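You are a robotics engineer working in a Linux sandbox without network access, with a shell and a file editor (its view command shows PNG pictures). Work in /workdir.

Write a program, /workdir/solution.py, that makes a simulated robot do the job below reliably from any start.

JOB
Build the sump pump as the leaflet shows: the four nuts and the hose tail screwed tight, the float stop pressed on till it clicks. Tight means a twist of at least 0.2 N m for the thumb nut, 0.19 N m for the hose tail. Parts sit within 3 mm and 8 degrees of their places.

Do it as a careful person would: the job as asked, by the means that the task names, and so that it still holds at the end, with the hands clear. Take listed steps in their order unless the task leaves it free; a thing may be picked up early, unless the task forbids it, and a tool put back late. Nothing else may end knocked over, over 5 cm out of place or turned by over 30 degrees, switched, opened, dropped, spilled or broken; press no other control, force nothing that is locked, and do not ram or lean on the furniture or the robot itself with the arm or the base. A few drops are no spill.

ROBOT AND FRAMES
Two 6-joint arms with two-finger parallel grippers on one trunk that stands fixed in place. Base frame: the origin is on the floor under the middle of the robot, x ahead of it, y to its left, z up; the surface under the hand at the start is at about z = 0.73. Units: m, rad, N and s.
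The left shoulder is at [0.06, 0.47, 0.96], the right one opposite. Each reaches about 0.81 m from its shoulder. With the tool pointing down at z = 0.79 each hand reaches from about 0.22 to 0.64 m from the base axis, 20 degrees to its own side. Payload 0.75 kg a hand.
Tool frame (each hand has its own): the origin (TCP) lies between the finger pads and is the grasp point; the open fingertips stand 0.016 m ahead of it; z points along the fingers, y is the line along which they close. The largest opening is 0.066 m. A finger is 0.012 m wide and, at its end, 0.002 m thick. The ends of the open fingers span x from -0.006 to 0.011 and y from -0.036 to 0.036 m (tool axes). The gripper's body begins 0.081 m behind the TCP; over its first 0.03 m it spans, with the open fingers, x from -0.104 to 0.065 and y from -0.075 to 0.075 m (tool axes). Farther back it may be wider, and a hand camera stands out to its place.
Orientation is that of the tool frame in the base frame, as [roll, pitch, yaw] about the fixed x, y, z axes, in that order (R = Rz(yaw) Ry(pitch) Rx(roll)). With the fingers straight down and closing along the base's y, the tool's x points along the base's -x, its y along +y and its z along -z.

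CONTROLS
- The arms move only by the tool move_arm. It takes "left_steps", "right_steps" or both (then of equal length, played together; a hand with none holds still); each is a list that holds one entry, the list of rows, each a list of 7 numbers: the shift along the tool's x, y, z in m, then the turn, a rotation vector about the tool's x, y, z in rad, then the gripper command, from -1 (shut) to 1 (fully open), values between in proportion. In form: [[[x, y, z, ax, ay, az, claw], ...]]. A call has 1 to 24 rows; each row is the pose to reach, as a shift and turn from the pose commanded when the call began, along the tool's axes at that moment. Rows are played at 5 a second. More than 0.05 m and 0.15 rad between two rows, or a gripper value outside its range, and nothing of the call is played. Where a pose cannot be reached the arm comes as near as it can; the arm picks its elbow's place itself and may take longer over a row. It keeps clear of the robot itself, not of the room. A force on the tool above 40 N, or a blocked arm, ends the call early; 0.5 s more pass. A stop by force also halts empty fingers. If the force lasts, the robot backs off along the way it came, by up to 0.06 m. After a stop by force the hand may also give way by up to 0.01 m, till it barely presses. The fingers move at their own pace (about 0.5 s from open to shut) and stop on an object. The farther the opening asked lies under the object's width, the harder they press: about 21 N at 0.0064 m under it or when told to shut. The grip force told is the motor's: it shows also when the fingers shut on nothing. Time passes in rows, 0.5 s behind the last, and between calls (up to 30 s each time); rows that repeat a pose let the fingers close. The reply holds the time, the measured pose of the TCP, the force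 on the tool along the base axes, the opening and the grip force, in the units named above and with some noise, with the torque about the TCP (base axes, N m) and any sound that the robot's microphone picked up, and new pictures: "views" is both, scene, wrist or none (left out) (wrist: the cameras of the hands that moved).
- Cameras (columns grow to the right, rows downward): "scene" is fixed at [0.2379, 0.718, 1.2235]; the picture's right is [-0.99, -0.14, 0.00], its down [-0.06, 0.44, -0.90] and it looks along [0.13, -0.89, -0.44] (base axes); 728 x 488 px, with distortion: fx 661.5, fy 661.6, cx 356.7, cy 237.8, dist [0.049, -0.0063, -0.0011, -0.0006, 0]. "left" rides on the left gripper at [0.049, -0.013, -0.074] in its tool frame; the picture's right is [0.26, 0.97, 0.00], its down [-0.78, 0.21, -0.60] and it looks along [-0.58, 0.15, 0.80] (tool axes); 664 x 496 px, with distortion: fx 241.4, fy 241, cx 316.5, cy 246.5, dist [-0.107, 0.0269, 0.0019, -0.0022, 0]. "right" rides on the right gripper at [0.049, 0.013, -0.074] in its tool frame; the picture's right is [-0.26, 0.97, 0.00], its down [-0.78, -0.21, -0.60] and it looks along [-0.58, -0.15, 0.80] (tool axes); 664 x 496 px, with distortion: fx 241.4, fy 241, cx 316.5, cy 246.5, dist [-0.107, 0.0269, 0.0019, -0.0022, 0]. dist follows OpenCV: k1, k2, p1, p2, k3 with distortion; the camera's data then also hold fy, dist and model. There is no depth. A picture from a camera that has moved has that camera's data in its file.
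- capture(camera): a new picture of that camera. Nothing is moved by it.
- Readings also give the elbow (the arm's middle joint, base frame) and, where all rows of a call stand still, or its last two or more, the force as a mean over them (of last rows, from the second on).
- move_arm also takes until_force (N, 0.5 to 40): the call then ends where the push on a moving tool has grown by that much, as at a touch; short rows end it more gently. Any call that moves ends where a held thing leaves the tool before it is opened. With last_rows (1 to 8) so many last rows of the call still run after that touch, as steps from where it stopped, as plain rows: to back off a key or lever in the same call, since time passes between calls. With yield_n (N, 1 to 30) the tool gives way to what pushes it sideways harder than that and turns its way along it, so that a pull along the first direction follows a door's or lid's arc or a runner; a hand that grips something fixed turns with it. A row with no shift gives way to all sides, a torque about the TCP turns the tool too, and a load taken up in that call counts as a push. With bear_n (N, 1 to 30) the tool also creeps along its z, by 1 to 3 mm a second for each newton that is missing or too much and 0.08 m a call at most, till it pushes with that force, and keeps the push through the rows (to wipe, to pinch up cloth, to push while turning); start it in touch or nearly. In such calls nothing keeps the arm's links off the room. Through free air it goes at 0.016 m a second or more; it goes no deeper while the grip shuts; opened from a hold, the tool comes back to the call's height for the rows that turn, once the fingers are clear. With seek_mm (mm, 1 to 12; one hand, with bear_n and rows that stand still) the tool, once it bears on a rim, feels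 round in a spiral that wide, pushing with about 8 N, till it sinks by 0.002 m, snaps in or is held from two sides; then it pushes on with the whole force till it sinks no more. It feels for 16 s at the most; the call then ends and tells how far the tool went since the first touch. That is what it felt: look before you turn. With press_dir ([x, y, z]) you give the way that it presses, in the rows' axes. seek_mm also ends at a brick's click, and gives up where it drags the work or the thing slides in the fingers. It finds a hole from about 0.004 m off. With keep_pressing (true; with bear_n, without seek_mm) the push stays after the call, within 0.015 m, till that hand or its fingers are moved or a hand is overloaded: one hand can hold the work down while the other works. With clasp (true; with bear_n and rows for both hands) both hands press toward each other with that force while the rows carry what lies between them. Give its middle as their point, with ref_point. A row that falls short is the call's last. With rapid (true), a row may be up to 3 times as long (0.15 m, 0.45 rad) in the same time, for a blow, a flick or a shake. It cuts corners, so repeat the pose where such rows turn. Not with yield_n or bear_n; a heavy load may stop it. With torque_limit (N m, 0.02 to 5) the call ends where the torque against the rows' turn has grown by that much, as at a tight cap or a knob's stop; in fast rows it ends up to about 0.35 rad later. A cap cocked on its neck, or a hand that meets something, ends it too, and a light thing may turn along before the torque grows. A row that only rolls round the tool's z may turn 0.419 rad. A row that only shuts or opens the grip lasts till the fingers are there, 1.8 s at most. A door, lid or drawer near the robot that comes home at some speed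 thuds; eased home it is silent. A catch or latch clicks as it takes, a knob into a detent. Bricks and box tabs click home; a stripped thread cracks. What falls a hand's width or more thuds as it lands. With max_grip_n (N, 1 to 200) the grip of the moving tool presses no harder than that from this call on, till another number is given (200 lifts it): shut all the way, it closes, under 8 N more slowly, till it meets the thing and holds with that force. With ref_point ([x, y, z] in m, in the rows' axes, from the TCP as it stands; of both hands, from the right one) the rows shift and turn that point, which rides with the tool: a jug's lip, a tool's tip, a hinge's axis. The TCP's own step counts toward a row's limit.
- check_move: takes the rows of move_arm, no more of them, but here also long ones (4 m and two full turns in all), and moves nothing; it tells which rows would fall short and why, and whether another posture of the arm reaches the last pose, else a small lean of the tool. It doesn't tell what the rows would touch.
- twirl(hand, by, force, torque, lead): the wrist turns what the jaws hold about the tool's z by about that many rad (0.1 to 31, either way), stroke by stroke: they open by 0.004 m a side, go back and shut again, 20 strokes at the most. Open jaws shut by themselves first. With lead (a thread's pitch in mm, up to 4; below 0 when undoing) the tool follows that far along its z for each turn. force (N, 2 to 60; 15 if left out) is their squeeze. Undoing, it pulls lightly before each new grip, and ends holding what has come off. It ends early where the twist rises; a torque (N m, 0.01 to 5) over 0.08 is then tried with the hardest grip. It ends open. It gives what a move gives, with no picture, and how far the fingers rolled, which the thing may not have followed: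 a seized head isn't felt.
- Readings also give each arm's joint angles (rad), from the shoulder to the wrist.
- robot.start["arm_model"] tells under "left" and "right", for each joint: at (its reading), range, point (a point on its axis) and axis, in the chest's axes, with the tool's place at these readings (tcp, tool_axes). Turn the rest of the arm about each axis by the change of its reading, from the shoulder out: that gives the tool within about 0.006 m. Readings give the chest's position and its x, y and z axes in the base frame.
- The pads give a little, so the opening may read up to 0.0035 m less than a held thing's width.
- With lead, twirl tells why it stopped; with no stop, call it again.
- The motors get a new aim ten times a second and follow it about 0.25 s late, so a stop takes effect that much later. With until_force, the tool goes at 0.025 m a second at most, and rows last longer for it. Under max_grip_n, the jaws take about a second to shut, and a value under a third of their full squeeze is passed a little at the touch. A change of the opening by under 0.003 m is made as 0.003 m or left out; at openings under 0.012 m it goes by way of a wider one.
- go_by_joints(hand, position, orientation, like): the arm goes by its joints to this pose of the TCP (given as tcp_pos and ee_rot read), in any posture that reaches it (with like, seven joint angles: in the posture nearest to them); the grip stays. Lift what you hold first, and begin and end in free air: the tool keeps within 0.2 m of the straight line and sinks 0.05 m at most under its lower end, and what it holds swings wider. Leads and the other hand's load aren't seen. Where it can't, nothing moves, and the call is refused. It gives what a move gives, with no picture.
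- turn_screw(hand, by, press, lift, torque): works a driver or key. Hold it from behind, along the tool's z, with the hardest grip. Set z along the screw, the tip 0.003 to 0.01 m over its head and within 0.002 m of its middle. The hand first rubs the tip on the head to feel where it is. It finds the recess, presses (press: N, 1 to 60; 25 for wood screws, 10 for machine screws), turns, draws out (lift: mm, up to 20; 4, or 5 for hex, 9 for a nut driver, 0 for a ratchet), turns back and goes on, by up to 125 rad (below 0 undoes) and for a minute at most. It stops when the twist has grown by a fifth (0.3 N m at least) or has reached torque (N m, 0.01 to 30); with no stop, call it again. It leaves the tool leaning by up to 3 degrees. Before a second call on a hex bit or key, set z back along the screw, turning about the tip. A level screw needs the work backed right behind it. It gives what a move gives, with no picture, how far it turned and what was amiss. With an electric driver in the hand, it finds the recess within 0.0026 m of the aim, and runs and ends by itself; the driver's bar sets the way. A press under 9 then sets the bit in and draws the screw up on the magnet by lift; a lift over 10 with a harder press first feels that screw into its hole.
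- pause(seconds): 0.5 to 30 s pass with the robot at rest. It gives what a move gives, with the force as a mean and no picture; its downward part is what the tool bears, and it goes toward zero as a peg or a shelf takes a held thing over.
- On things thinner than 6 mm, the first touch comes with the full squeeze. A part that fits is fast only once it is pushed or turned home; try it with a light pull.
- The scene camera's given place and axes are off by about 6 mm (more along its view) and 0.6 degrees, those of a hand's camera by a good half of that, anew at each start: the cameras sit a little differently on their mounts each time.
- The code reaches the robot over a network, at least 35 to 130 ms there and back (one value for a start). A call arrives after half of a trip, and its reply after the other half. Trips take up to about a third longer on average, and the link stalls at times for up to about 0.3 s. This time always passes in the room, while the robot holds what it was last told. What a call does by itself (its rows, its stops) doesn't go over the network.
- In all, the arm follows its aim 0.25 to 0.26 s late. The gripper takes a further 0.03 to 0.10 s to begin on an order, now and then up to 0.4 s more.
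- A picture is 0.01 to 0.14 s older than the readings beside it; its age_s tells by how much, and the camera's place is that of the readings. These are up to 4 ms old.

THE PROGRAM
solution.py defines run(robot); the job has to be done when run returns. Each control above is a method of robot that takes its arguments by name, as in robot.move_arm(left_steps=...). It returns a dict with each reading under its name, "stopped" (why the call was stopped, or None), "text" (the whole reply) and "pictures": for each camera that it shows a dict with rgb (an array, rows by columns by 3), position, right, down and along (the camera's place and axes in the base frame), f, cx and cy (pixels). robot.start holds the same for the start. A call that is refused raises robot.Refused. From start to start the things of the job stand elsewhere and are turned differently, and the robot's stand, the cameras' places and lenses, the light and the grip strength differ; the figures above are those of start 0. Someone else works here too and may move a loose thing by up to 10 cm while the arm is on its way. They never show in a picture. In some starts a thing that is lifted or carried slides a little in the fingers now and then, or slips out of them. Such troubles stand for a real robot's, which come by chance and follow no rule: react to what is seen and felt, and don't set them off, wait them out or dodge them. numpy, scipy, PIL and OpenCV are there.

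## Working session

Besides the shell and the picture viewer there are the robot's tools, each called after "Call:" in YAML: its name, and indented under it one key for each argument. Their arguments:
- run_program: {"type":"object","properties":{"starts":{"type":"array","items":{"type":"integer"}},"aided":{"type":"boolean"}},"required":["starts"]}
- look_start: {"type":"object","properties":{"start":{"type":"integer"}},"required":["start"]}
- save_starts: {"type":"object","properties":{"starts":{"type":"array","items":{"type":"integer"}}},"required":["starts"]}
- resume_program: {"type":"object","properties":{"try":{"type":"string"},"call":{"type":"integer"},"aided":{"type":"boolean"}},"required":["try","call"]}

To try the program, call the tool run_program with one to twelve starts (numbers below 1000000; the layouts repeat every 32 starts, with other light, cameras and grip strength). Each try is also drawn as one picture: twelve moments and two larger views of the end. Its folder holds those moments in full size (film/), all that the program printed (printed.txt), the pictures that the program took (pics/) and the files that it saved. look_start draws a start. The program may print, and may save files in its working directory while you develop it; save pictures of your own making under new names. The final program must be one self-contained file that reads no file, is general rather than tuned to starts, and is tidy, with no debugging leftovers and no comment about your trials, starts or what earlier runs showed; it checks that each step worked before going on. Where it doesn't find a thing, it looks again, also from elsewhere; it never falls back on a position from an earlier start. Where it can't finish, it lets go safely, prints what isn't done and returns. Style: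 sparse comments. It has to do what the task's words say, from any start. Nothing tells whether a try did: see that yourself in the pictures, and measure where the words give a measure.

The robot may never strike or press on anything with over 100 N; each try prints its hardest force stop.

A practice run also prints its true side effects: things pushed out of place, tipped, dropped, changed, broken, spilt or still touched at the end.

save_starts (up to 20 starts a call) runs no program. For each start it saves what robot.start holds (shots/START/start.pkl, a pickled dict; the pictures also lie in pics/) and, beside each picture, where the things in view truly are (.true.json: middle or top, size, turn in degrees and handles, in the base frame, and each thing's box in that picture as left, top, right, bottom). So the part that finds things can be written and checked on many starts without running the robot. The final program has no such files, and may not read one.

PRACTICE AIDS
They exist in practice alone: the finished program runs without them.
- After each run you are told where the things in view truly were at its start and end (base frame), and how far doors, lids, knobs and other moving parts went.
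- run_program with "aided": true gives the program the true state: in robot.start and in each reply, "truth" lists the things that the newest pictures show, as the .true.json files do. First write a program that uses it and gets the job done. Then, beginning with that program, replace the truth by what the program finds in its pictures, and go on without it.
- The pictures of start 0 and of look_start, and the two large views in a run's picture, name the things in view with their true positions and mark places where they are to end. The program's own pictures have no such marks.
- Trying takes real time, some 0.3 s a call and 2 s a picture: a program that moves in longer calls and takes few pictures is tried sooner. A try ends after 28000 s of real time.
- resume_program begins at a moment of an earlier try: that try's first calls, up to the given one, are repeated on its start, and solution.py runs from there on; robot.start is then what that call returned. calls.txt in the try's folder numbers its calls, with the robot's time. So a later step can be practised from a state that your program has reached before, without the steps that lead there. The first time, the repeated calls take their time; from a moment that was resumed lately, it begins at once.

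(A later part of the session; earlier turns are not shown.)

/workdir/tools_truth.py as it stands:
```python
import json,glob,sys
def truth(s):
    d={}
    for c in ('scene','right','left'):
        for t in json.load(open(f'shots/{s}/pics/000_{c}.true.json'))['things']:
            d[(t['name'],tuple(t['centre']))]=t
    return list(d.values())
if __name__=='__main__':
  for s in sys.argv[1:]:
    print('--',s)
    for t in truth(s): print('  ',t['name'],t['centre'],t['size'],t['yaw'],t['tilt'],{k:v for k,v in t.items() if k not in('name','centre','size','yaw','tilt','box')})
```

View /workdir/pics/m0.png

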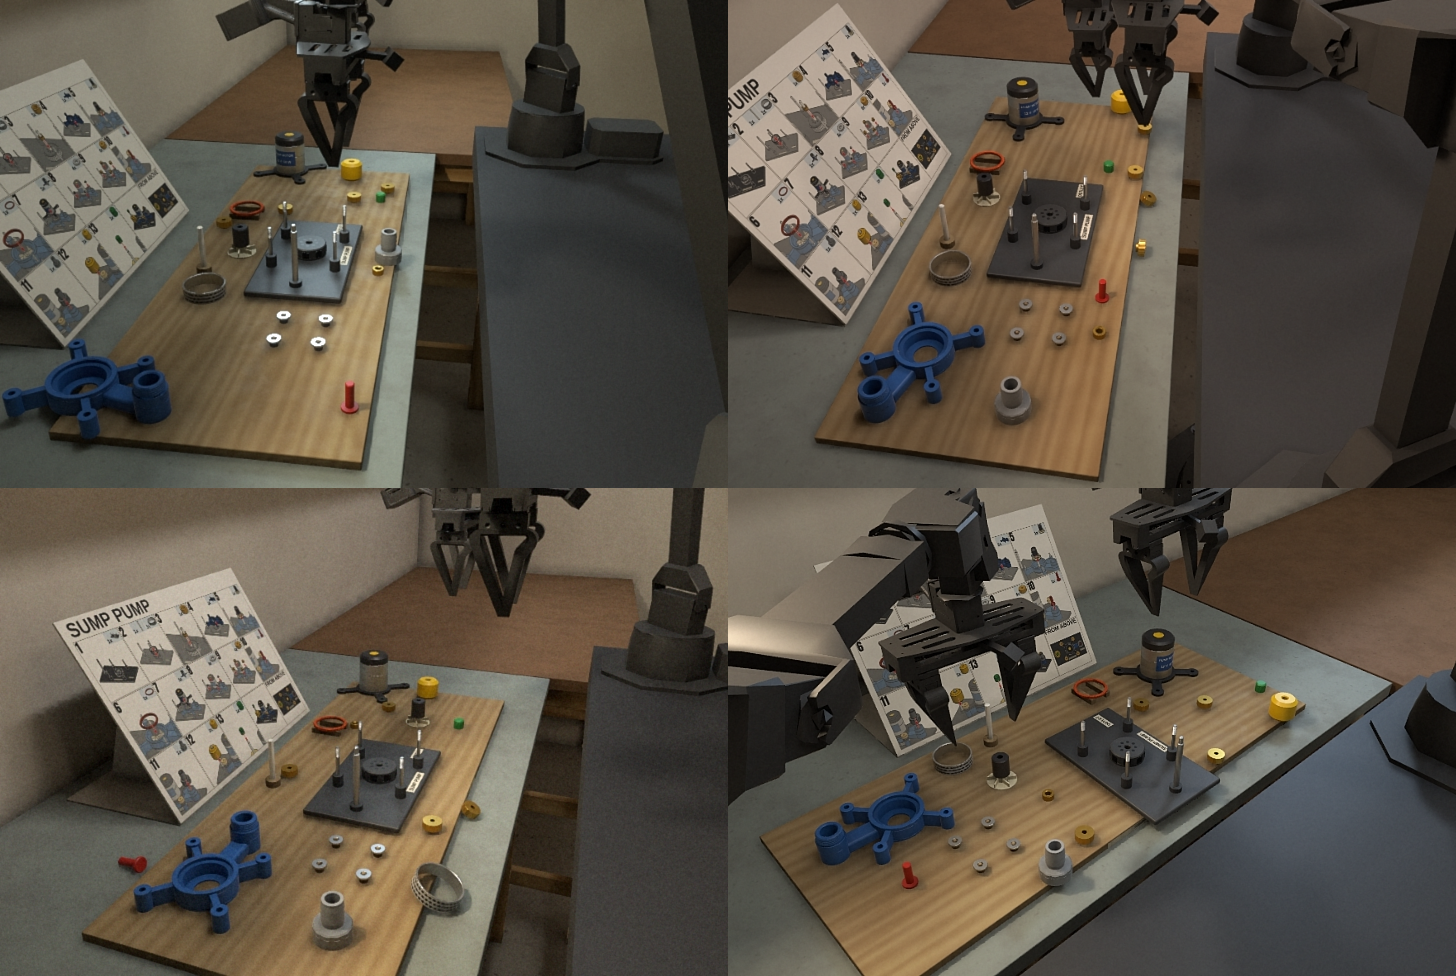

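View /workdir/pics/m1.png

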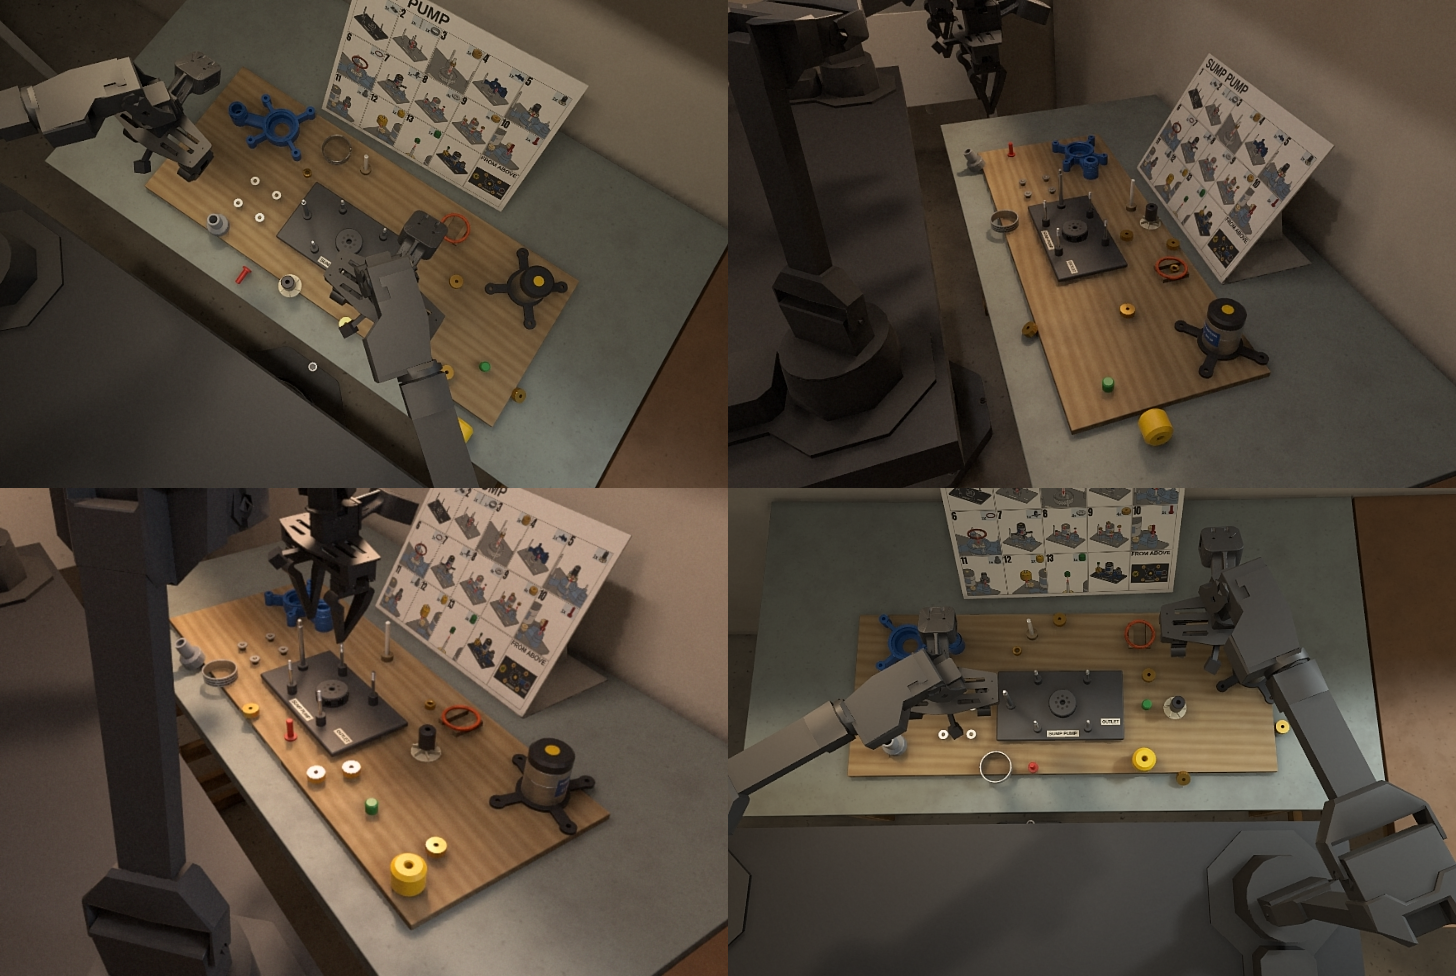

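Call:
save_starts:
  starts: [16,17,18,19,20,21,22,23,24,25,26,27,28,29,30,31,32,33,34,35]

```text
shots/16: start.pkl, pics/000_scene.true.json, pics/000_right.true.json, pics/000_left.true.json
shots/17: start.pkl, pics/000_scene.true.json, pics/000_right.true.json, pics/000_left.true.json
shots/18: start.pkl, pics/000_scene.true.json, pics/000_right.true.json, pics/000_left.true.json
shots/19: start.pkl, pics/000_scene.true.json, pics/000_right.true.json, pics/000_left.true.json
shots/20: start.pkl, pics/000_scene.true.json, pics/000_right.true.json, pics/000_left.true.json
shots/21: start.pkl, pics/000_scene.true.json, pics/000_right.true.json, pics/000_left.true.json
shots/22: start.pkl, pics/000_scene.true.json, pics/000_right.true.json, pics/000_left.true.json
shots/23: start.pkl, pics/000_scene.true.json, pics/000_right.true.json, pics/000_left.true.json
shots/24: start.pkl, pics/000_scene.true.json, pics/000_right.true.json, pics/000_left.true.json
shots/25: start.pkl, pics/000_scene.true.json, pics/000_right.true.json, pics/000_left.true.json
shots/26: start.pkl, pics/000_scene.true.json, pics/000_right.true.json, pics/000_left.true.json
shots/27: start.pkl, pics/000_scene.true.json, pics/000_right.true.json, pics/000_left.true.json
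shots/28: start.pkl, pics/000_scene.true.json, pics/000_right.true.json, pics/000_left.true.json
shots/29: start.pkl, pics/000_scene.true.json, pics/000_right.true.json, pics/000_left.true.json
shots/30: start.pkl, pics/000_scene.true.json, pics/000_right.true.json, pics/000_left.true.json
shots/31: start.pkl, pics/000_scene.true.json, pics/000_right.true.json, pics/000_left.true.json
shots/32: start.pkl, pics/000_scene.true.json, pics/000_right.true.json, pics/000_left.true.json
shots/33: start.pkl, pics/000_scene.true.json, pics/000_right.true.json, pics/000_left.true.json
shots/34: start.pkl, pics/000_scene.true.json, pics/000_right.true.json, pics/000_left.true.json
shots/35: start.pkl, pics/000_scene.true.json, pics/000_right.true.json, pics/000_left.true.json
```

View /workdir/pics/m2.png

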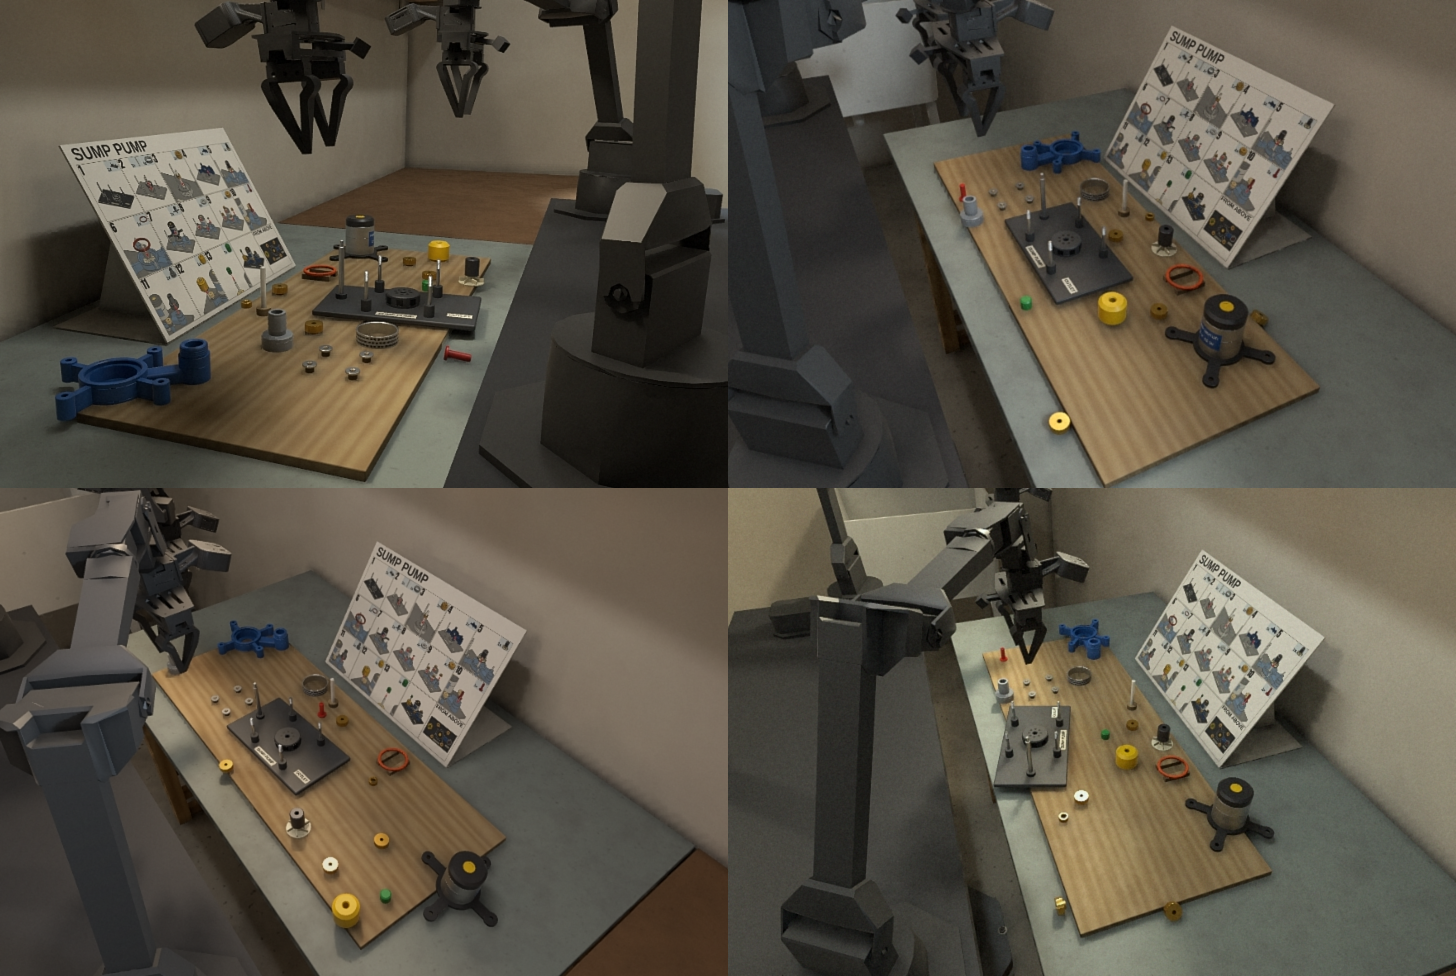

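View /workdir/pics/m3.png

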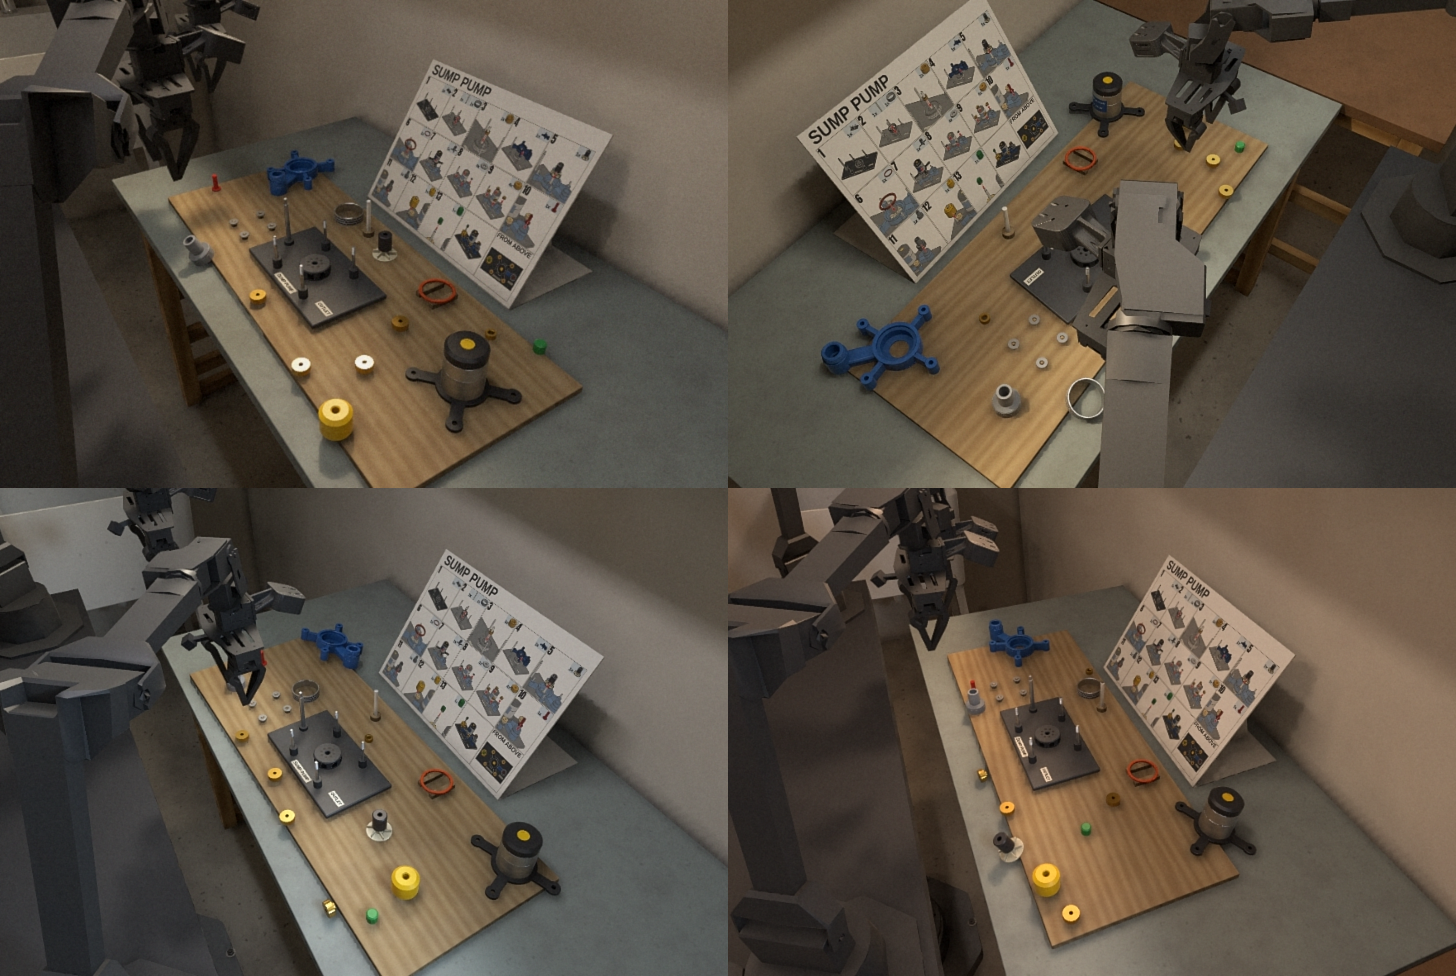

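```bash
cd /workdir; python3 -c "
from PIL import Image
for k in range(4,9):
    im=Image.new('RGB',(1456,976))
    for i in range(4):
        im.paste(Image.open(f'shots/{k*4+i}/pics/000_scene.png'),((i%2)*728,(i//2)*488))
    im.save(f'pics/m{k}.png')
"; python3 - <<'E'
import sys; sys.path.insert(0,'/workdir')
from tools_truth import truth
import collections
by=collections.defaultdict(list)
for s in range(36):
    T=truth(s)
    f=[t for t in T if t['name']=='pump foot'][0]
    print(s,'foot',f['centre'],f['yaw'],f['tilt'],len(T),' | ',[(t['name'],t['tilt'],t['centre']) for t in T if t['tilt']>2 or t['foot_top_z'][0]<0.74])
    for t in T: by[t['name']].append(t['centre'])
import numpy as np
for k,v in by.items():
    v=np.array(v); print(k,len(v),v.min(0),v.max(0))
E
```

```text
0 foot [0.427, -0.157, 0.794] -89.0 0 16  |  []
1 foot [0.402, -0.032, 0.794] -90.0 0 16  |  [('thumb nut', 26, [0.259, -0.141, 0.739]), ('thumb nut', 90, [0.26, -0.013, 0.743])]
2 foot [0.455, -0.077, 0.794] -90.0 0 16  |  [('inlet screen', 20, [0.316, 0.13, 0.748]), ('check valve', 99, [0.678, 0.201, 0.737]), ('thumb nut', 29, [0.314, -0.056, 0.739])]
3 foot [0.399, -0.199, 0.794] -1.0 0 16  |  []
4 foot [0.453, 0.025, 0.794] -90.0 0 16  |  [('check valve', 99, [0.289, 0.154, 0.737]), ('switch float', 90, [0.284, -0.332, 0.751])]
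5 foot [0.453, -0.175, 0.794] -90.0 0 16  |  [('switch float', 90, [0.433, -0.616, 0.751])]
6 foot [0.45, -0.047, 0.794] -91.0 0 16  |  []
7 foot [0.403, -0.125, 0.794] -90.0 0 16  |  []
8 foot [0.361, -0.008, 0.794] -175.0 0 16  |  [('check valve', 99, [0.246, 0.122, 0.737])]
9 foot [0.453, -0.125, 0.794] -90.0 0 16  |  [('thumb nut', 0, [0.309, -0.433, 0.737])]
10 foot [0.454, -0.062, 0.794] -86.0 0 16  |  [('pump motor', 7, [0.507, -0.503, 0.778])]
11 foot [0.357, -0.026, 0.794] 70.0 0 16  |  [('thumb nut', 50, [0.457, -0.445, 0.741]), ('thumb nut', 90, [0.303, -0.384, 0.743])]
12 foot [0.494, 0.006, 0.794] -91.0 0 16  |  []
13 foot [0.506, -0.16, 0.794] 82.0 0 16  |  [('inlet screen', 18, [0.362, 0.051, 0.747]), ('check valve', 0, [0.363, -0.127, 0.747])]
14 foot [0.481, -0.099, 0.794] -87.0 0 16  |  [('pump casing', 12, [0.663, 0.212, 0.763]), ('thumb nut', 90, [0.353, -0.37, 0.743])]
15 foot [0.453, -0.075, 0.794] -90.0 0 16  |  [('impeller', 23, [0.306, -0.299, 0.759]), ('pump motor', 9, [0.66, -0.386, 0.779])]
16 foot [0.405, -0.002, 0.794] 64.0 0 16  |  []
17 foot [0.412, -0.113, 0.794] 80.0 0 16  |  []
18 foot [0.403, -0.075, 0.794] -90.0 0 16  |  [('check valve', 99, [0.233, 0.216, 0.737]), ('thumb nut', 56, [0.264, -0.221, 0.742])]
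19 foot [0.392, -0.107, 0.794] 97.0 0 16  |  [('thumb nut', 90, [0.249, -0.228, 0.743])]
20 foot [0.442, 0.005, 0.794] 154.0 0 16  |  [('switch float', 26, [0.355, -0.148, 0.753])]
21 foot [0.449, -0.088, 0.794] -91.0 0 16  |  []
22 foot [0.404, -0.069, 0.794] -90.0 0 16  |  [('thumb nut', 0, [0.26, -0.304, 0.737])]
23 foot [0.46, -0.102, 0.794] 10.0 0 16  |  [('switch float', 26, [0.355, -0.232, 0.753]), ('thumb nut', 90, [0.436, -0.444, 0.743])]
24 foot [0.491, 0.035, 0.794] -91.0 0 16  |  [('thrust bush', 90, [0.353, -0.166, 0.738])]
25 foot [0.453, -0.125, 0.794] -90.0 0 16  |  []
26 foot [0.434, 0.013, 0.794] -93.0 0 16  |  []
27 foot [0.386, 0.036, 0.793] -175.0 1 16  |  [('pump foot', 1, [0.386, 0.036, 0.793]), ('pump motor', 9, [0.495, -0.432, 0.78]), ('thumb nut', 34, [0.651, -0.32, 0.739]), ('thumb nut', 90, [0.307, -0.204, 0.743])]
28 foot [0.384, -0.145, 0.794] 123.0 0 16  |  []
29 foot [0.403, -0.09, 0.794] -90.0 0 16  |  [('check valve', 99, [0.236, 0.227, 0.737]), ('thumb nut', 29, [0.606, -0.36, 0.739]), ('thumb nut', 34, [0.263, -0.018, 0.739])]
30 foot [0.399, -0.117, 0.794] -91.0 0 16  |  [('check valve', 99, [0.231, 0.071, 0.737])]
31 foot [0.493, -0.087, 0.794] -89.0 0 16  |  []
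32 foot [0.427, -0.157, 0.794] -89.0 0 16  |  []
33 foot [0.402, -0.032, 0.794] -90.0 0 16  |  [('thumb nut', 26, [0.259, -0.141, 0.739]), ('thumb nut', 90, [0.26, -0.013, 0.743])]
34 foot [0.455, -0.077, 0.794] -90.0 0 16  |  [('inlet screen', 20, [0.316, 0.13, 0.748]), ('check valve', 99, [0.678, 0.201, 0.737]), ('thumb nut', 29, [0.314, -0.056, 0.739])]
35 foot [0.399, -0.199, 0.794] -1.0 0 16  |  []
pump foot 36 [ 0.357 -0.199  0.793] [0.506 0.036 0.794]
inlet screen 36 [ 0.285 -0.196  0.747] [0.648 0.17  0.75 ]
ceramic shaft 36 [ 0.528 -0.12   0.779] [0.648 0.096 0.779]
thrust bush 36 [ 0.286 -0.353  0.738] [0.681 0.171 0.746]
pump casing 36 [0.485 0.095 0.763] [0.663 0.376 0.764]
impeller 36 [ 0.273 -0.389  0.759] [0.659 0.067 0.764]
casing seal 36 [ 0.533 -0.33   0.754] [ 0.643 -0.114  0.754]
pump motor 36 [ 0.464 -0.533  0.778] [ 0.683 -0.249  0.781]
stud washer 144 [ 0.321 -0.008  0.751] [0.503 0.26  0.751]
check valve 36 [ 0.231 -0.127  0.737] [0.678 0.377 0.759]
switch float 36 [ 0.284 -0.616  0.751] [ 0.528 -0.111  0.76 ]
thumb nut 72 [ 0.249 -0.471  0.737] [0.657 0.124 0.749]
```

View /workdir/pics/m4.png

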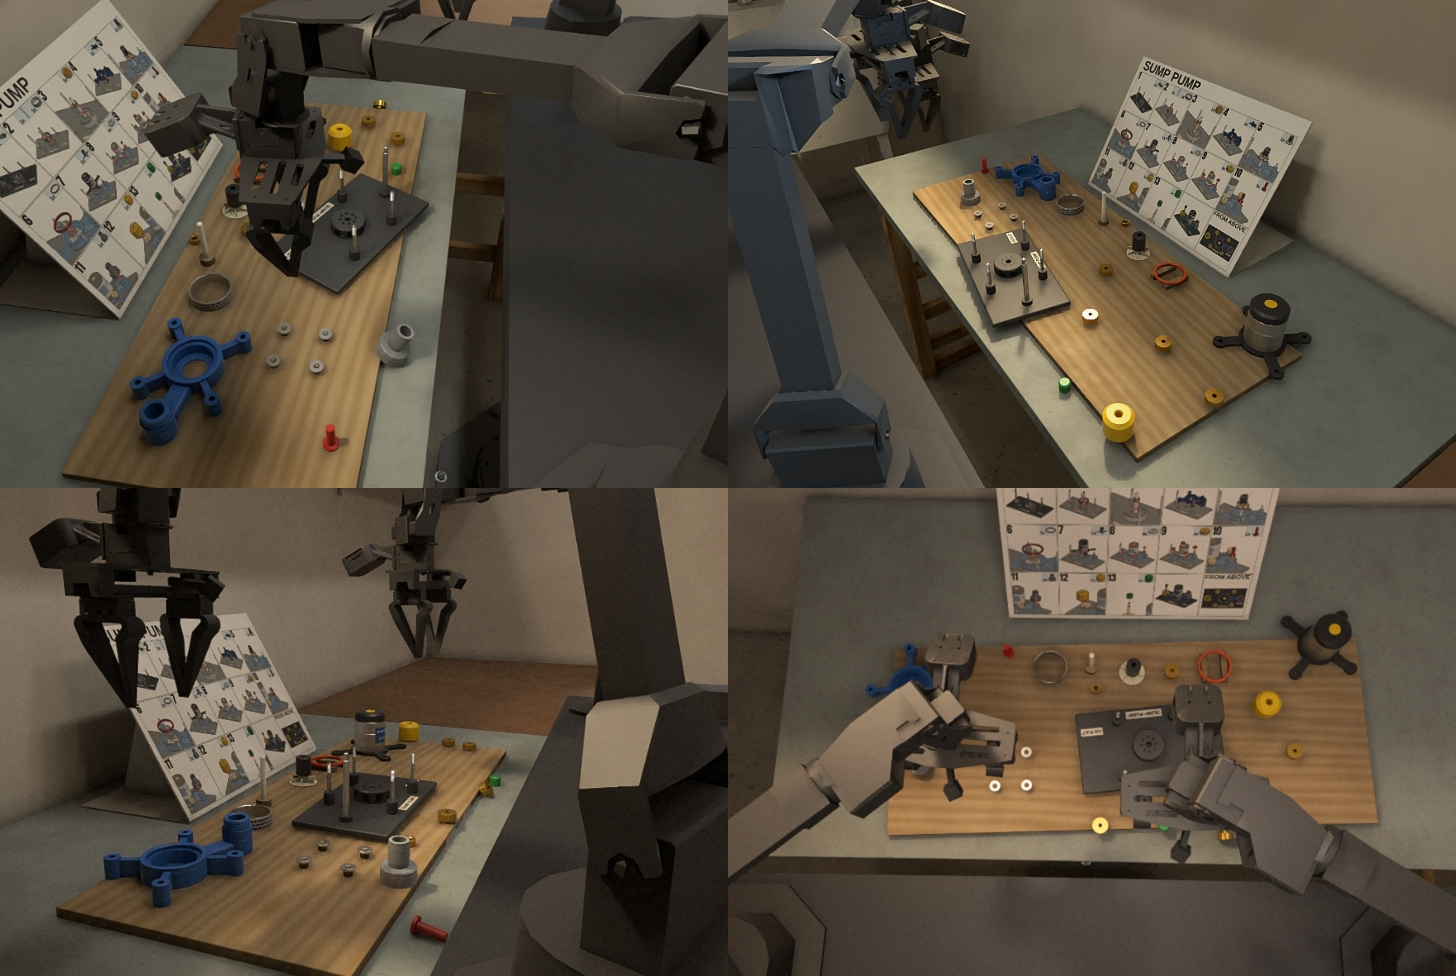

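View /workdir/pics/m5.png

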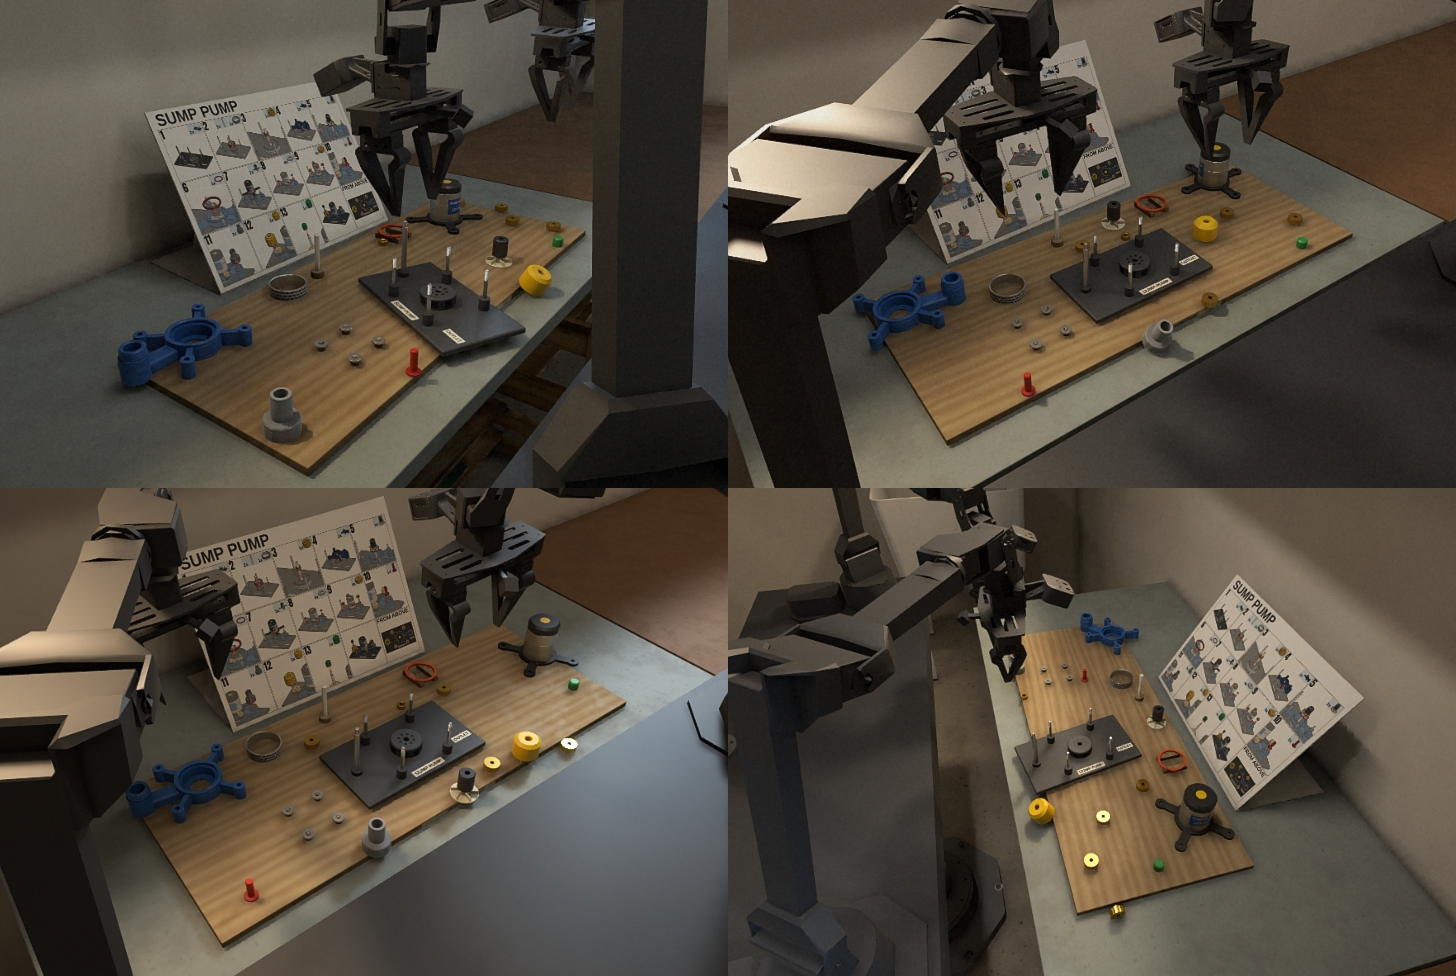

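View /workdir/pics/m6.png

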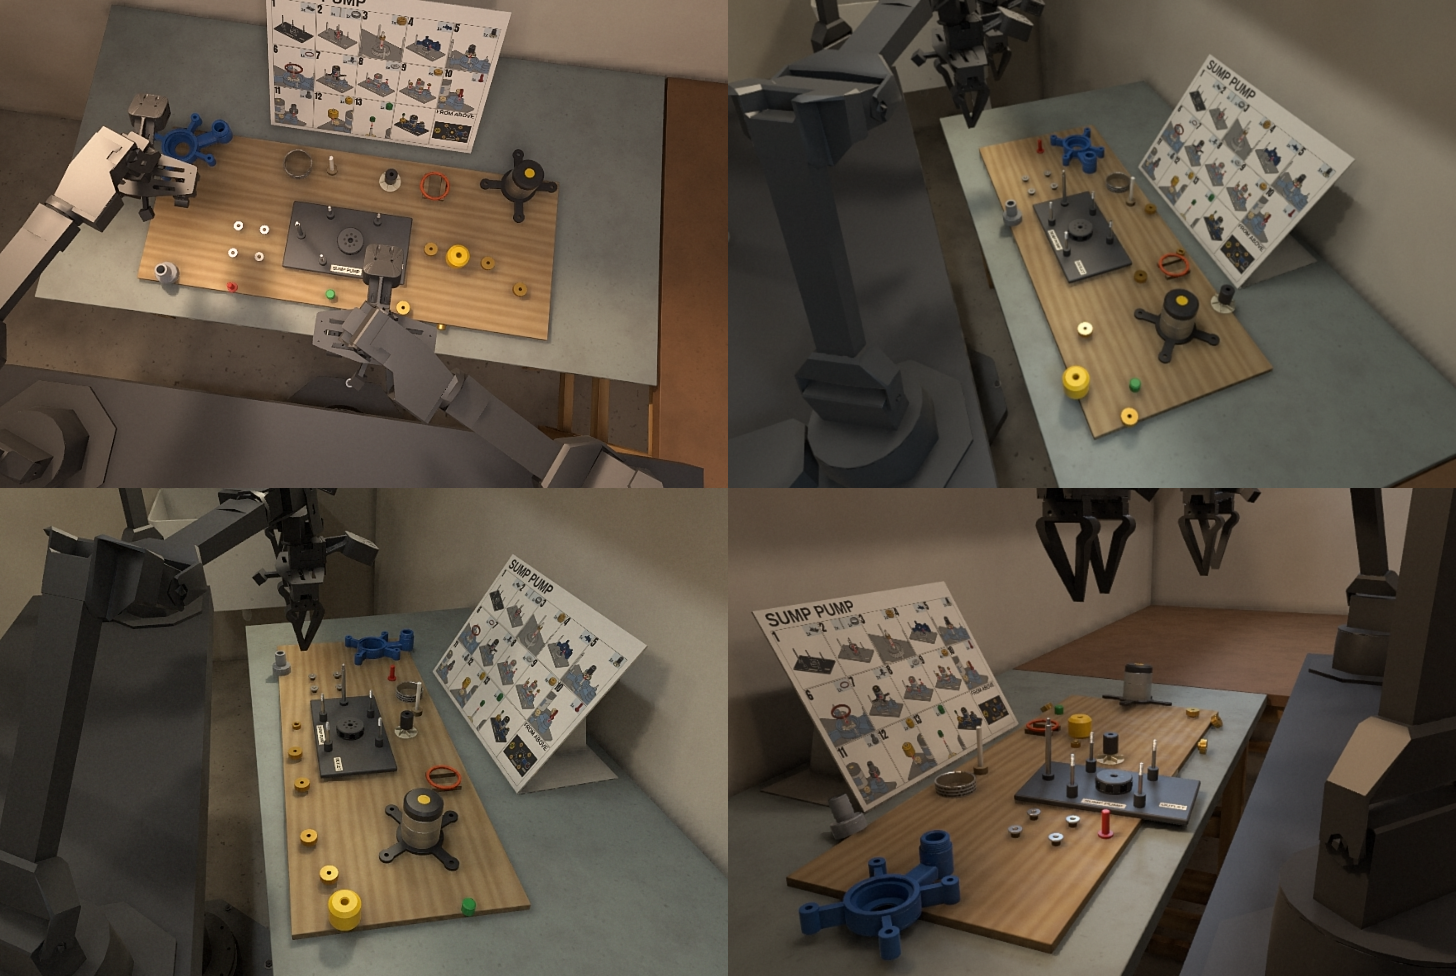

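View /workdir/pics/m7.png

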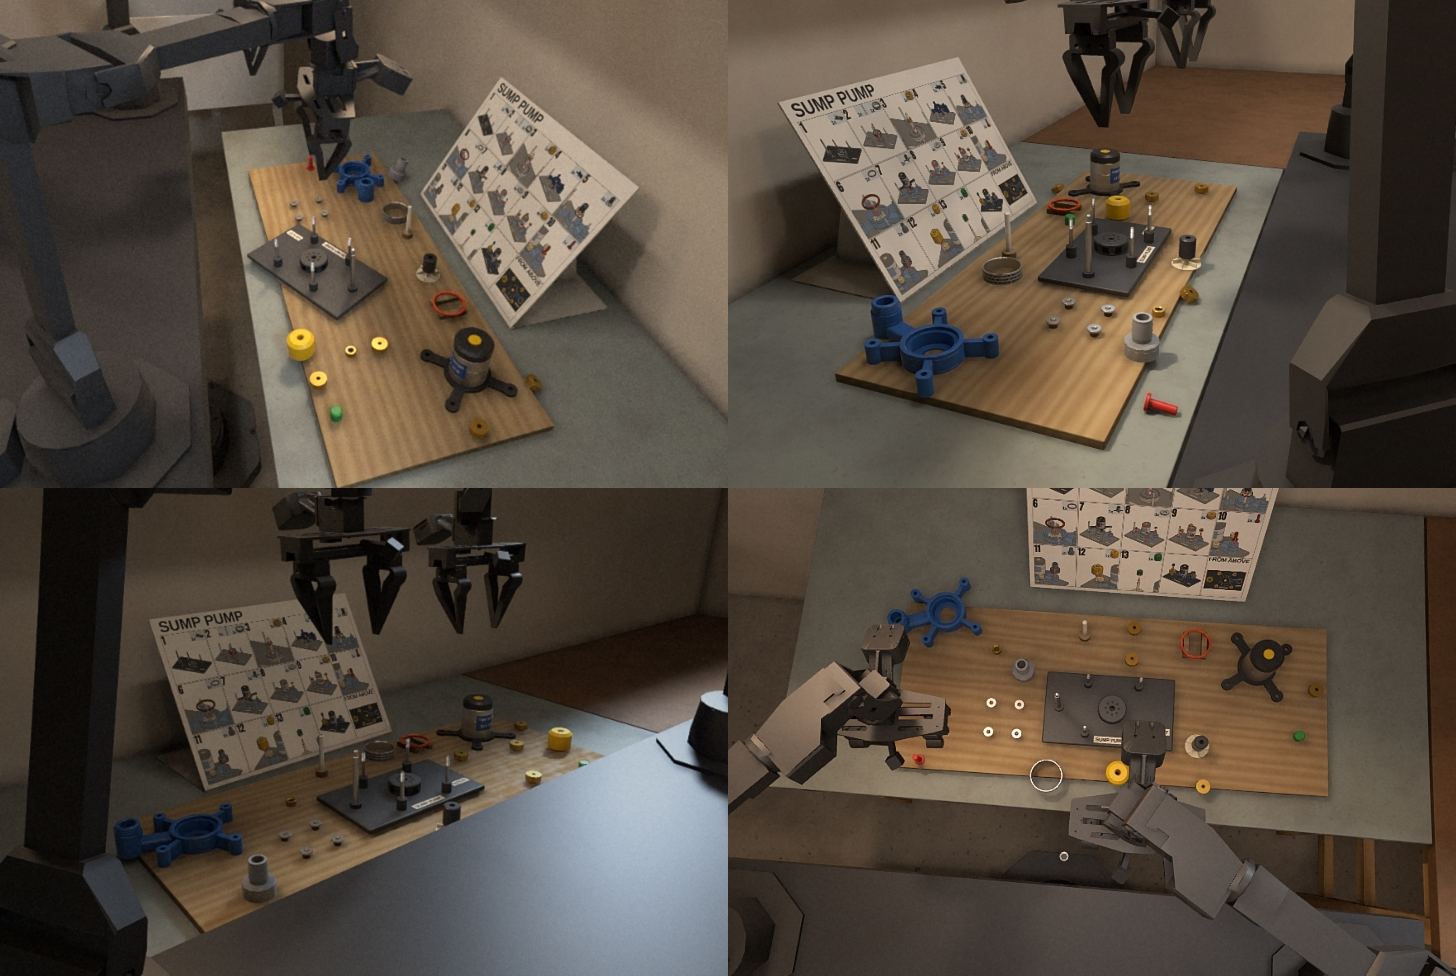

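```bash
cd /workdir; mkdir -p dev; cat > dev/cam.py <<'E'
import numpy as np, cv2, json, pickle
from PIL import Image
class Cam:
    def __init__(s,p):
        s.p=np.array(p['position'],float); R=np.array([p['right'],p['down'],p['along']],float).T
        u,_,v=np.linalg.svd(R); s.R=u@v
        s.K=np.array([[p['f'],0,p['cx']],[0,p.get('fy',p['f']),p['cy']],[0,0,1.]]); s.d=np.array(p.get('dist',[0]*5),float); s.rgb=p.get('rgb')
    def proj(s,P):
        q=(np.atleast_2d(P)-s.p)@s.R
        return cv2.projectPoints(q.reshape(-1,1,3),np.zeros(3),np.zeros(3),s.K,s.d)[0].reshape(-1,2)
    def ray(s,uv):
        n=cv2.undistortPointsIter(np.array(uv,float).reshape(-1,1,2),s.K,s.d,None,None,(3,50,1e-9)).reshape(-1,2)
        r=np.c_[n,np.ones(len(n))]@s.R.T
        return r/np.linalg.norm(r,axis=1,keepdims=True)
    def at(s,uv,z):
        r=s.ray(uv); return s.p+r*((z-s.p[2])/r[:,2:3])
def load(path):
    p=json.load(open(path.replace('.png','.json'))); p['rgb']=np.array(Image.open(path).convert('RGB')); return Cam(p)
E
python3 - <<'E'
import sys; sys.path.insert(0,'/workdir/dev')
from cam import *
c=load('/workdir/shots/0/pics/000_scene.png')
print(c.at([[67,347],[189,212]],0.73))
print('board',c.at([[50,433],[362,463],[409,174]],0.742))
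r=load('/workdir/shots/0/pics/000_right.png')
print(r.at([[302,306]],0.73))
# top corner
a=c.ray([[84,60]])[0]; b=r.ray([[317,472]])[0]
t=np.linalg.lstsq(np.c_[a,-b],r.p-c.p,rcond=None)[0]; print(c.p+a*t[0],r.p+b*t[1])
for s in range(32):
    d=pickle.load(open(f'/workdir/shots/{s}/start.pkl','rb'))
    p=d['pictures']
    print(s,d['left_tcp_pos'],d['right_tcp_pos'],d['chest position'],p['right']['f'],p['right']['cx'],p['right']['cy'],p['right']['dist'][:2],p['left']['f'],p['right']['rgb'].shape,p['scene']['f'])
E
```

```text
[[ 0.69545072  0.09065859  0.73      ]
 [ 0.69821192 -0.32556259  0.73      ]]
board [[ 0.62240337  0.24590531  0.742     ]
 [ 0.30230945  0.24280779  0.742     ]
 [ 0.31575148 -0.54530159  0.742     ]]
[[ 0.73852094 -0.33348736  0.73      ]]
[ 0.83970725 -0.31520302  0.99687606] [ 0.84242143 -0.31859346  1.01954104]
0 [0.3447, 0.0754, 1.0097] [0.3684, -0.1971, 1.0275] [-0.0, -0.0, 0.9601] 241.4 316.5 246.5 [-0.107   0.0269] 241.4 (496, 664, 3) 661.5
1 [0.2623, 0.1239, 1.0682] [0.3406, -0.0886, 0.9808] [0.0001, -0.0, 0.96] 241.4 316.5 246.5 [-0.107   0.0269] 241.4 (496, 664, 3) 661.5
2 [0.2738, 0.0946, 1.0737] [0.388, -0.2137, 1.0217] [0.0001, -0.0001, 0.96] 241.4 316.5 246.5 [-0.107   0.0269] 241.4 (496, 664, 3) 620.2
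3 [0.3429, 0.0836, 0.9961] [0.3155, -0.1603, 1.0618] [-0.0001, -0.0001, 0.9599] 241.4 316.5 246.5 [-0.107   0.0269] 241.4 (496, 664, 3) 661.5
4 [0.3675, 0.2645, 1.0133] [0.3379, -0.0996, 1.0349] [-0.0002, 0.0001, 0.9599] 241.4 316.5 246.5 [-0.107   0.0269] 241.4 (496, 664, 3) 569.3
5 [0.2815, 0.0681, 1.0696] [0.3086, -0.172, 1.0613] [0.0001, -0.0, 0.96] 241.4 316.5 246.5 [-0.107   0.0269] 241.4 (496, 664, 3) 533.3
6 [0.3678, 0.1982, 0.9904] [0.3729, -0.1868, 0.9887] [-0.0001, -0.0001, 0.9599] 241.4 316.5 246.5 [-0.107   0.0269] 241.4 (496, 664, 3) 661.5
7 [0.3497, 0.0337, 0.953] [0.4045, -0.3448, 1.0462] [-0.0001, 0.0001, 0.9601] 241.4 316.5 246.5 [-0.107   0.0269] 241.4 (496, 664, 3) 568.7
8 [0.3792, 0.2846, 1.0281] [0.2849, -0.0424, 1.0528] [0.0, -0.0, 0.96] 241.4 316.5 246.5 [-0.107   0.0269] 241.4 (496, 664, 3) 661.5
9 [0.3399, 0.0955, 1.0125] [0.3193, -0.1509, 1.0349] [-0.0, -0.0, 0.96] 241.4 316.5 246.5 [-0.107   0.0269] 241.4 (496, 664, 3) 578.5
10 [0.3765, 0.1809, 1.0019] [0.2759, -0.0856, 1.0686] [-0.0, -0.0, 0.9598] 241.4 316.5 246.5 [-0.107   0.0269] 241.4 (496, 664, 3) 541.2
11 [0.4075, 0.3657, 1.0012] [0.3456, -0.0665, 1.004] [0.0001, -0.0, 0.96] 241.4 316.5 246.5 [-0.107   0.0269] 241.4 (496, 664, 3) 499.6
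12 [0.4784, 0.3605, 0.9839] [0.2857, -0.0335, 1.0376] [-0.0001, 0.0001, 0.9602] 241.4 316.5 246.5 [-0.107   0.0269] 241.4 (496, 664, 3) 583.1
13 [0.2799, 0.0722, 1.077] [0.4057, -0.2934, 1.0] [0.0001, -0.0001, 0.9599] 241.4 316.5 246.5 [-0.107   0.0269] 241.4 (496, 664, 3) 661.5
14 [0.3118, 0.1688, 1.0622] [0.3373, -0.1014, 0.9896] [-0.0001, -0.0002, 0.9599] 241.4 316.5 246.5 [-0.107   0.0269] 241.4 (496, 664, 3) 558.2
15 [0.3278, 0.1331, 0.9922] [0.274, -0.0911, 1.0544] [-0.0, -0.0001, 0.9598] 241.4 316.5 246.5 [-0.107   0.0269] 241.4 (496, 664, 3) 520.6
16 [0.3959, 0.3019, 1.0009] [0.2787, -0.0748, 1.0667] [0.0, -0.0, 0.9601] 241.4 316.5 246.5 [-0.107   0.0269] 241.4 (496, 664, 3) 659.5
17 [0.3832, 0.1646, 0.9566] [0.2638, -0.1187, 1.0844] [-0.0001, 0.0001, 0.96] 241.4 316.5 246.5 [-0.107   0.0269] 241.4 (496, 664, 3) 581.8
18 [0.4604, 0.3147, 0.9771] [0.3381, -0.0998, 0.9772] [0.0001, -0.0001, 0.9598] 241.4 316.5 246.5 [-0.107   0.0269] 241.4 (496, 664, 3) 661.5
19 [0.3203, 0.15, 1.0398] [0.2646, -0.1171, 1.0707] [-0.0001, -0.0003, 0.96] 241.4 316.5 246.5 [-0.107   0.0269] 241.4 (496, 664, 3) 661.5
20 [0.3706, 0.1925, 0.9868] [0.3342, -0.1123, 1.0363] [0.0001, 0.0, 0.96] 241.4 316.5 246.5 [-0.107   0.0269] 241.4 (496, 664, 3) 661.5
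21 [0.3024, 0.1844, 1.0782] [0.2789, -0.0744, 1.0707] [0.0001, -0.0001, 0.9601] 241.4 316.5 246.5 [-0.107   0.0269] 241.4 (496, 664, 3) 661.5
22 [0.4139, 0.2577, 1.0368] [0.2808, -0.0653, 1.0551] [0.0, -0.0, 0.96] 241.4 316.5 246.5 [-0.107   0.0269] 241.4 (496, 664, 3) 654.6
23 [0.3256, 0.139, 0.9926] [0.3376, -0.1013, 1.0143] [0.0001, -0.0001, 0.9599] 241.4 316.5 246.5 [-0.107   0.0269] 241.4 (496, 664, 3) 452.0
24 [0.4733, 0.331, 0.9813] [0.286, -0.0326, 1.0494] [-0.0001, 0.0001, 0.9599] 241.4 316.5 246.5 [-0.107   0.0269] 241.4 (496, 664, 3) 581.4
25 [0.3745, 0.1841, 0.9912] [0.2742, -0.0898, 1.0602] [-0.0, 0.0001, 0.96] 241.4 316.5 246.5 [-0.107   0.0269] 241.4 (496, 664, 3) 472.5
26 [0.3476, 0.2331, 1.0303] [0.3476, -0.049, 0.9992] [-0.0001, -0.0001, 0.96] 241.4 316.5 246.5 [-0.107   0.0269] 241.4 (496, 664, 3) 522.7
27 [0.3393, 0.245, 1.0611] [0.2839, -0.0489, 1.0613] [-0.0001, -0.0001, 0.96] 241.4 316.5 246.5 [-0.107   0.0269] 241.4 (496, 664, 3) 661.5
28 [0.3307, 0.1253, 1.043] [0.3799, -0.2433, 1.0414] [-0.0, -0.0001, 0.9599] 241.4 316.5 246.5 [-0.107   0.0269] 241.4 (496, 664, 3) 540.9
29 [0.3197, 0.152, 1.0346] [0.3186, -0.1526, 1.0439] [0.0, 0.0001, 0.9601] 241.4 316.5 246.5 [-0.107   0.0269] 241.4 (496, 664, 3) 661.5
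30 [0.2753, 0.0885, 1.0682] [0.3137, -0.1637, 1.0357] [0.0, -0.0001, 0.96] 241.4 316.5 246.5 [-0.107   0.0269] 241.4 (496, 664, 3) 661.5
31 [0.373, 0.1886, 1.015] [0.2653, -0.1153, 1.0651] [-0.0, -0.0001, 0.9601] 241.4 316.5 246.5 [-0.107   0.0269] 241.4 (496, 664, 3) 600.4
```

```bash
cd /workdir; cat > dev/base0.py <<'E'
import numpy as np, cv2, time, os
from scipy.spatial.transform import Rotation as Rot
def rpy(a): return Rot.from_euler('xyz',a).as_matrix()
def rv(v): return Rot.from_rotvec(v).as_matrix()
def logr(R): return Rot.from_matrix(R).as_rotvec()
def down(yaw=0.): return rv([0,0,yaw])@np.diag([-1.,1,-1])
class Arm:
    def __init__(s,robot,name):
        s.r=robot; s.n=name; s.last=robot.start
        s.p,s.R=s.read(); s.g=1.
    def read(s): return np.array(s.last[s.n+'_tcp_pos']),rpy(s.last[s.n+'_ee_rot'])
    def rows(s,poses,**kw):
        rows=[[*map(float,s.R.T@(p-s.p)),*map(float,logr(s.R.T@R)),float(g)] for p,R,g in poses]
        s.last=s.r.move_arm(**{s.n+'_steps':[rows]},**kw)
        s.p,s.R,s.g=poses[-1]
        return s.last
    def go(s,p=None,R=None,g=None,step=.04,hold=0,**kw):
        p=s.p if p is None else np.array(p,float); R=s.R if R is None else R; g=s.g if g is None else g
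        w=logr(s.R.T@R); n=max(1,int(np.ceil(max(np.linalg.norm(p-s.p)/step,np.linalg.norm(w)/.14))))
        P=[(s.p+(p-s.p)*k/n,s.R@rv(w*k/n),g) for k in range(1,n+1)]+[(p,R,g)]*hold
        while len(P)>24:
            s.rows(P[:20]); P=P[20:]
        return s.rows(P,**kw)
    def show(s,tag=''):
        p,R=s.read(); l=s.last
        print(tag,'t',l['t'],'cmd',s.p.round(4),'err mm',((p-s.p)*1e3).round(1),'deg',np.degrees(logr(R@s.R.T)).round(2),'F',l[s.n+'_wrist_force'],'M',l[s.n+'_moment'],'w',l[s.n+'_grip_width'],l[s.n+'_grip_force'],l['stopped'])
E
cat dev/base0.py > solution.py; cat >> solution.py <<'E'
def run(robot):
    print(os.getcwd(), os.listdir('.'), [a for a in dir(robot) if not a.startswith('_')])
    print(robot.start.keys())
    print([ (t['name']) for t in robot.start.get('truth',[])] if isinstance(robot.start.get('truth'),list) else robot.start.get('truth'))
    L=Arm(robot,'left'); R=Arm(robot,'right')
    L.go([0.3,0.35,1.0],down()); L.show()
    print(L.last['text'])
    n=np.array([-0.92,0,0.39]); up=np.array([0.39,0,0.92]); o=np.array([0.72,-0.14,0.73])
    Rt=rv([0,-np.radians(50),0])@down()
    for v in (0.26,0.17,0.09):
        for y in ((0.13,0.0,-0.13) if v!=0.17 else (-0.13,0,0.13)):
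            c=o+up*v+np.array([0,y,0])+n*0.16
            p=c-Rt@np.array([0.049,0.013,-0.074])
            t=time.time()
            R.go(p,Rt,views='wrist',hold=2); R.show(); print(time.time()-t)
    print(R.last['text'])
    print({k:v for k,v in R.last.items() if k not in('pictures','text')})
E
```

```text
(no output)
```

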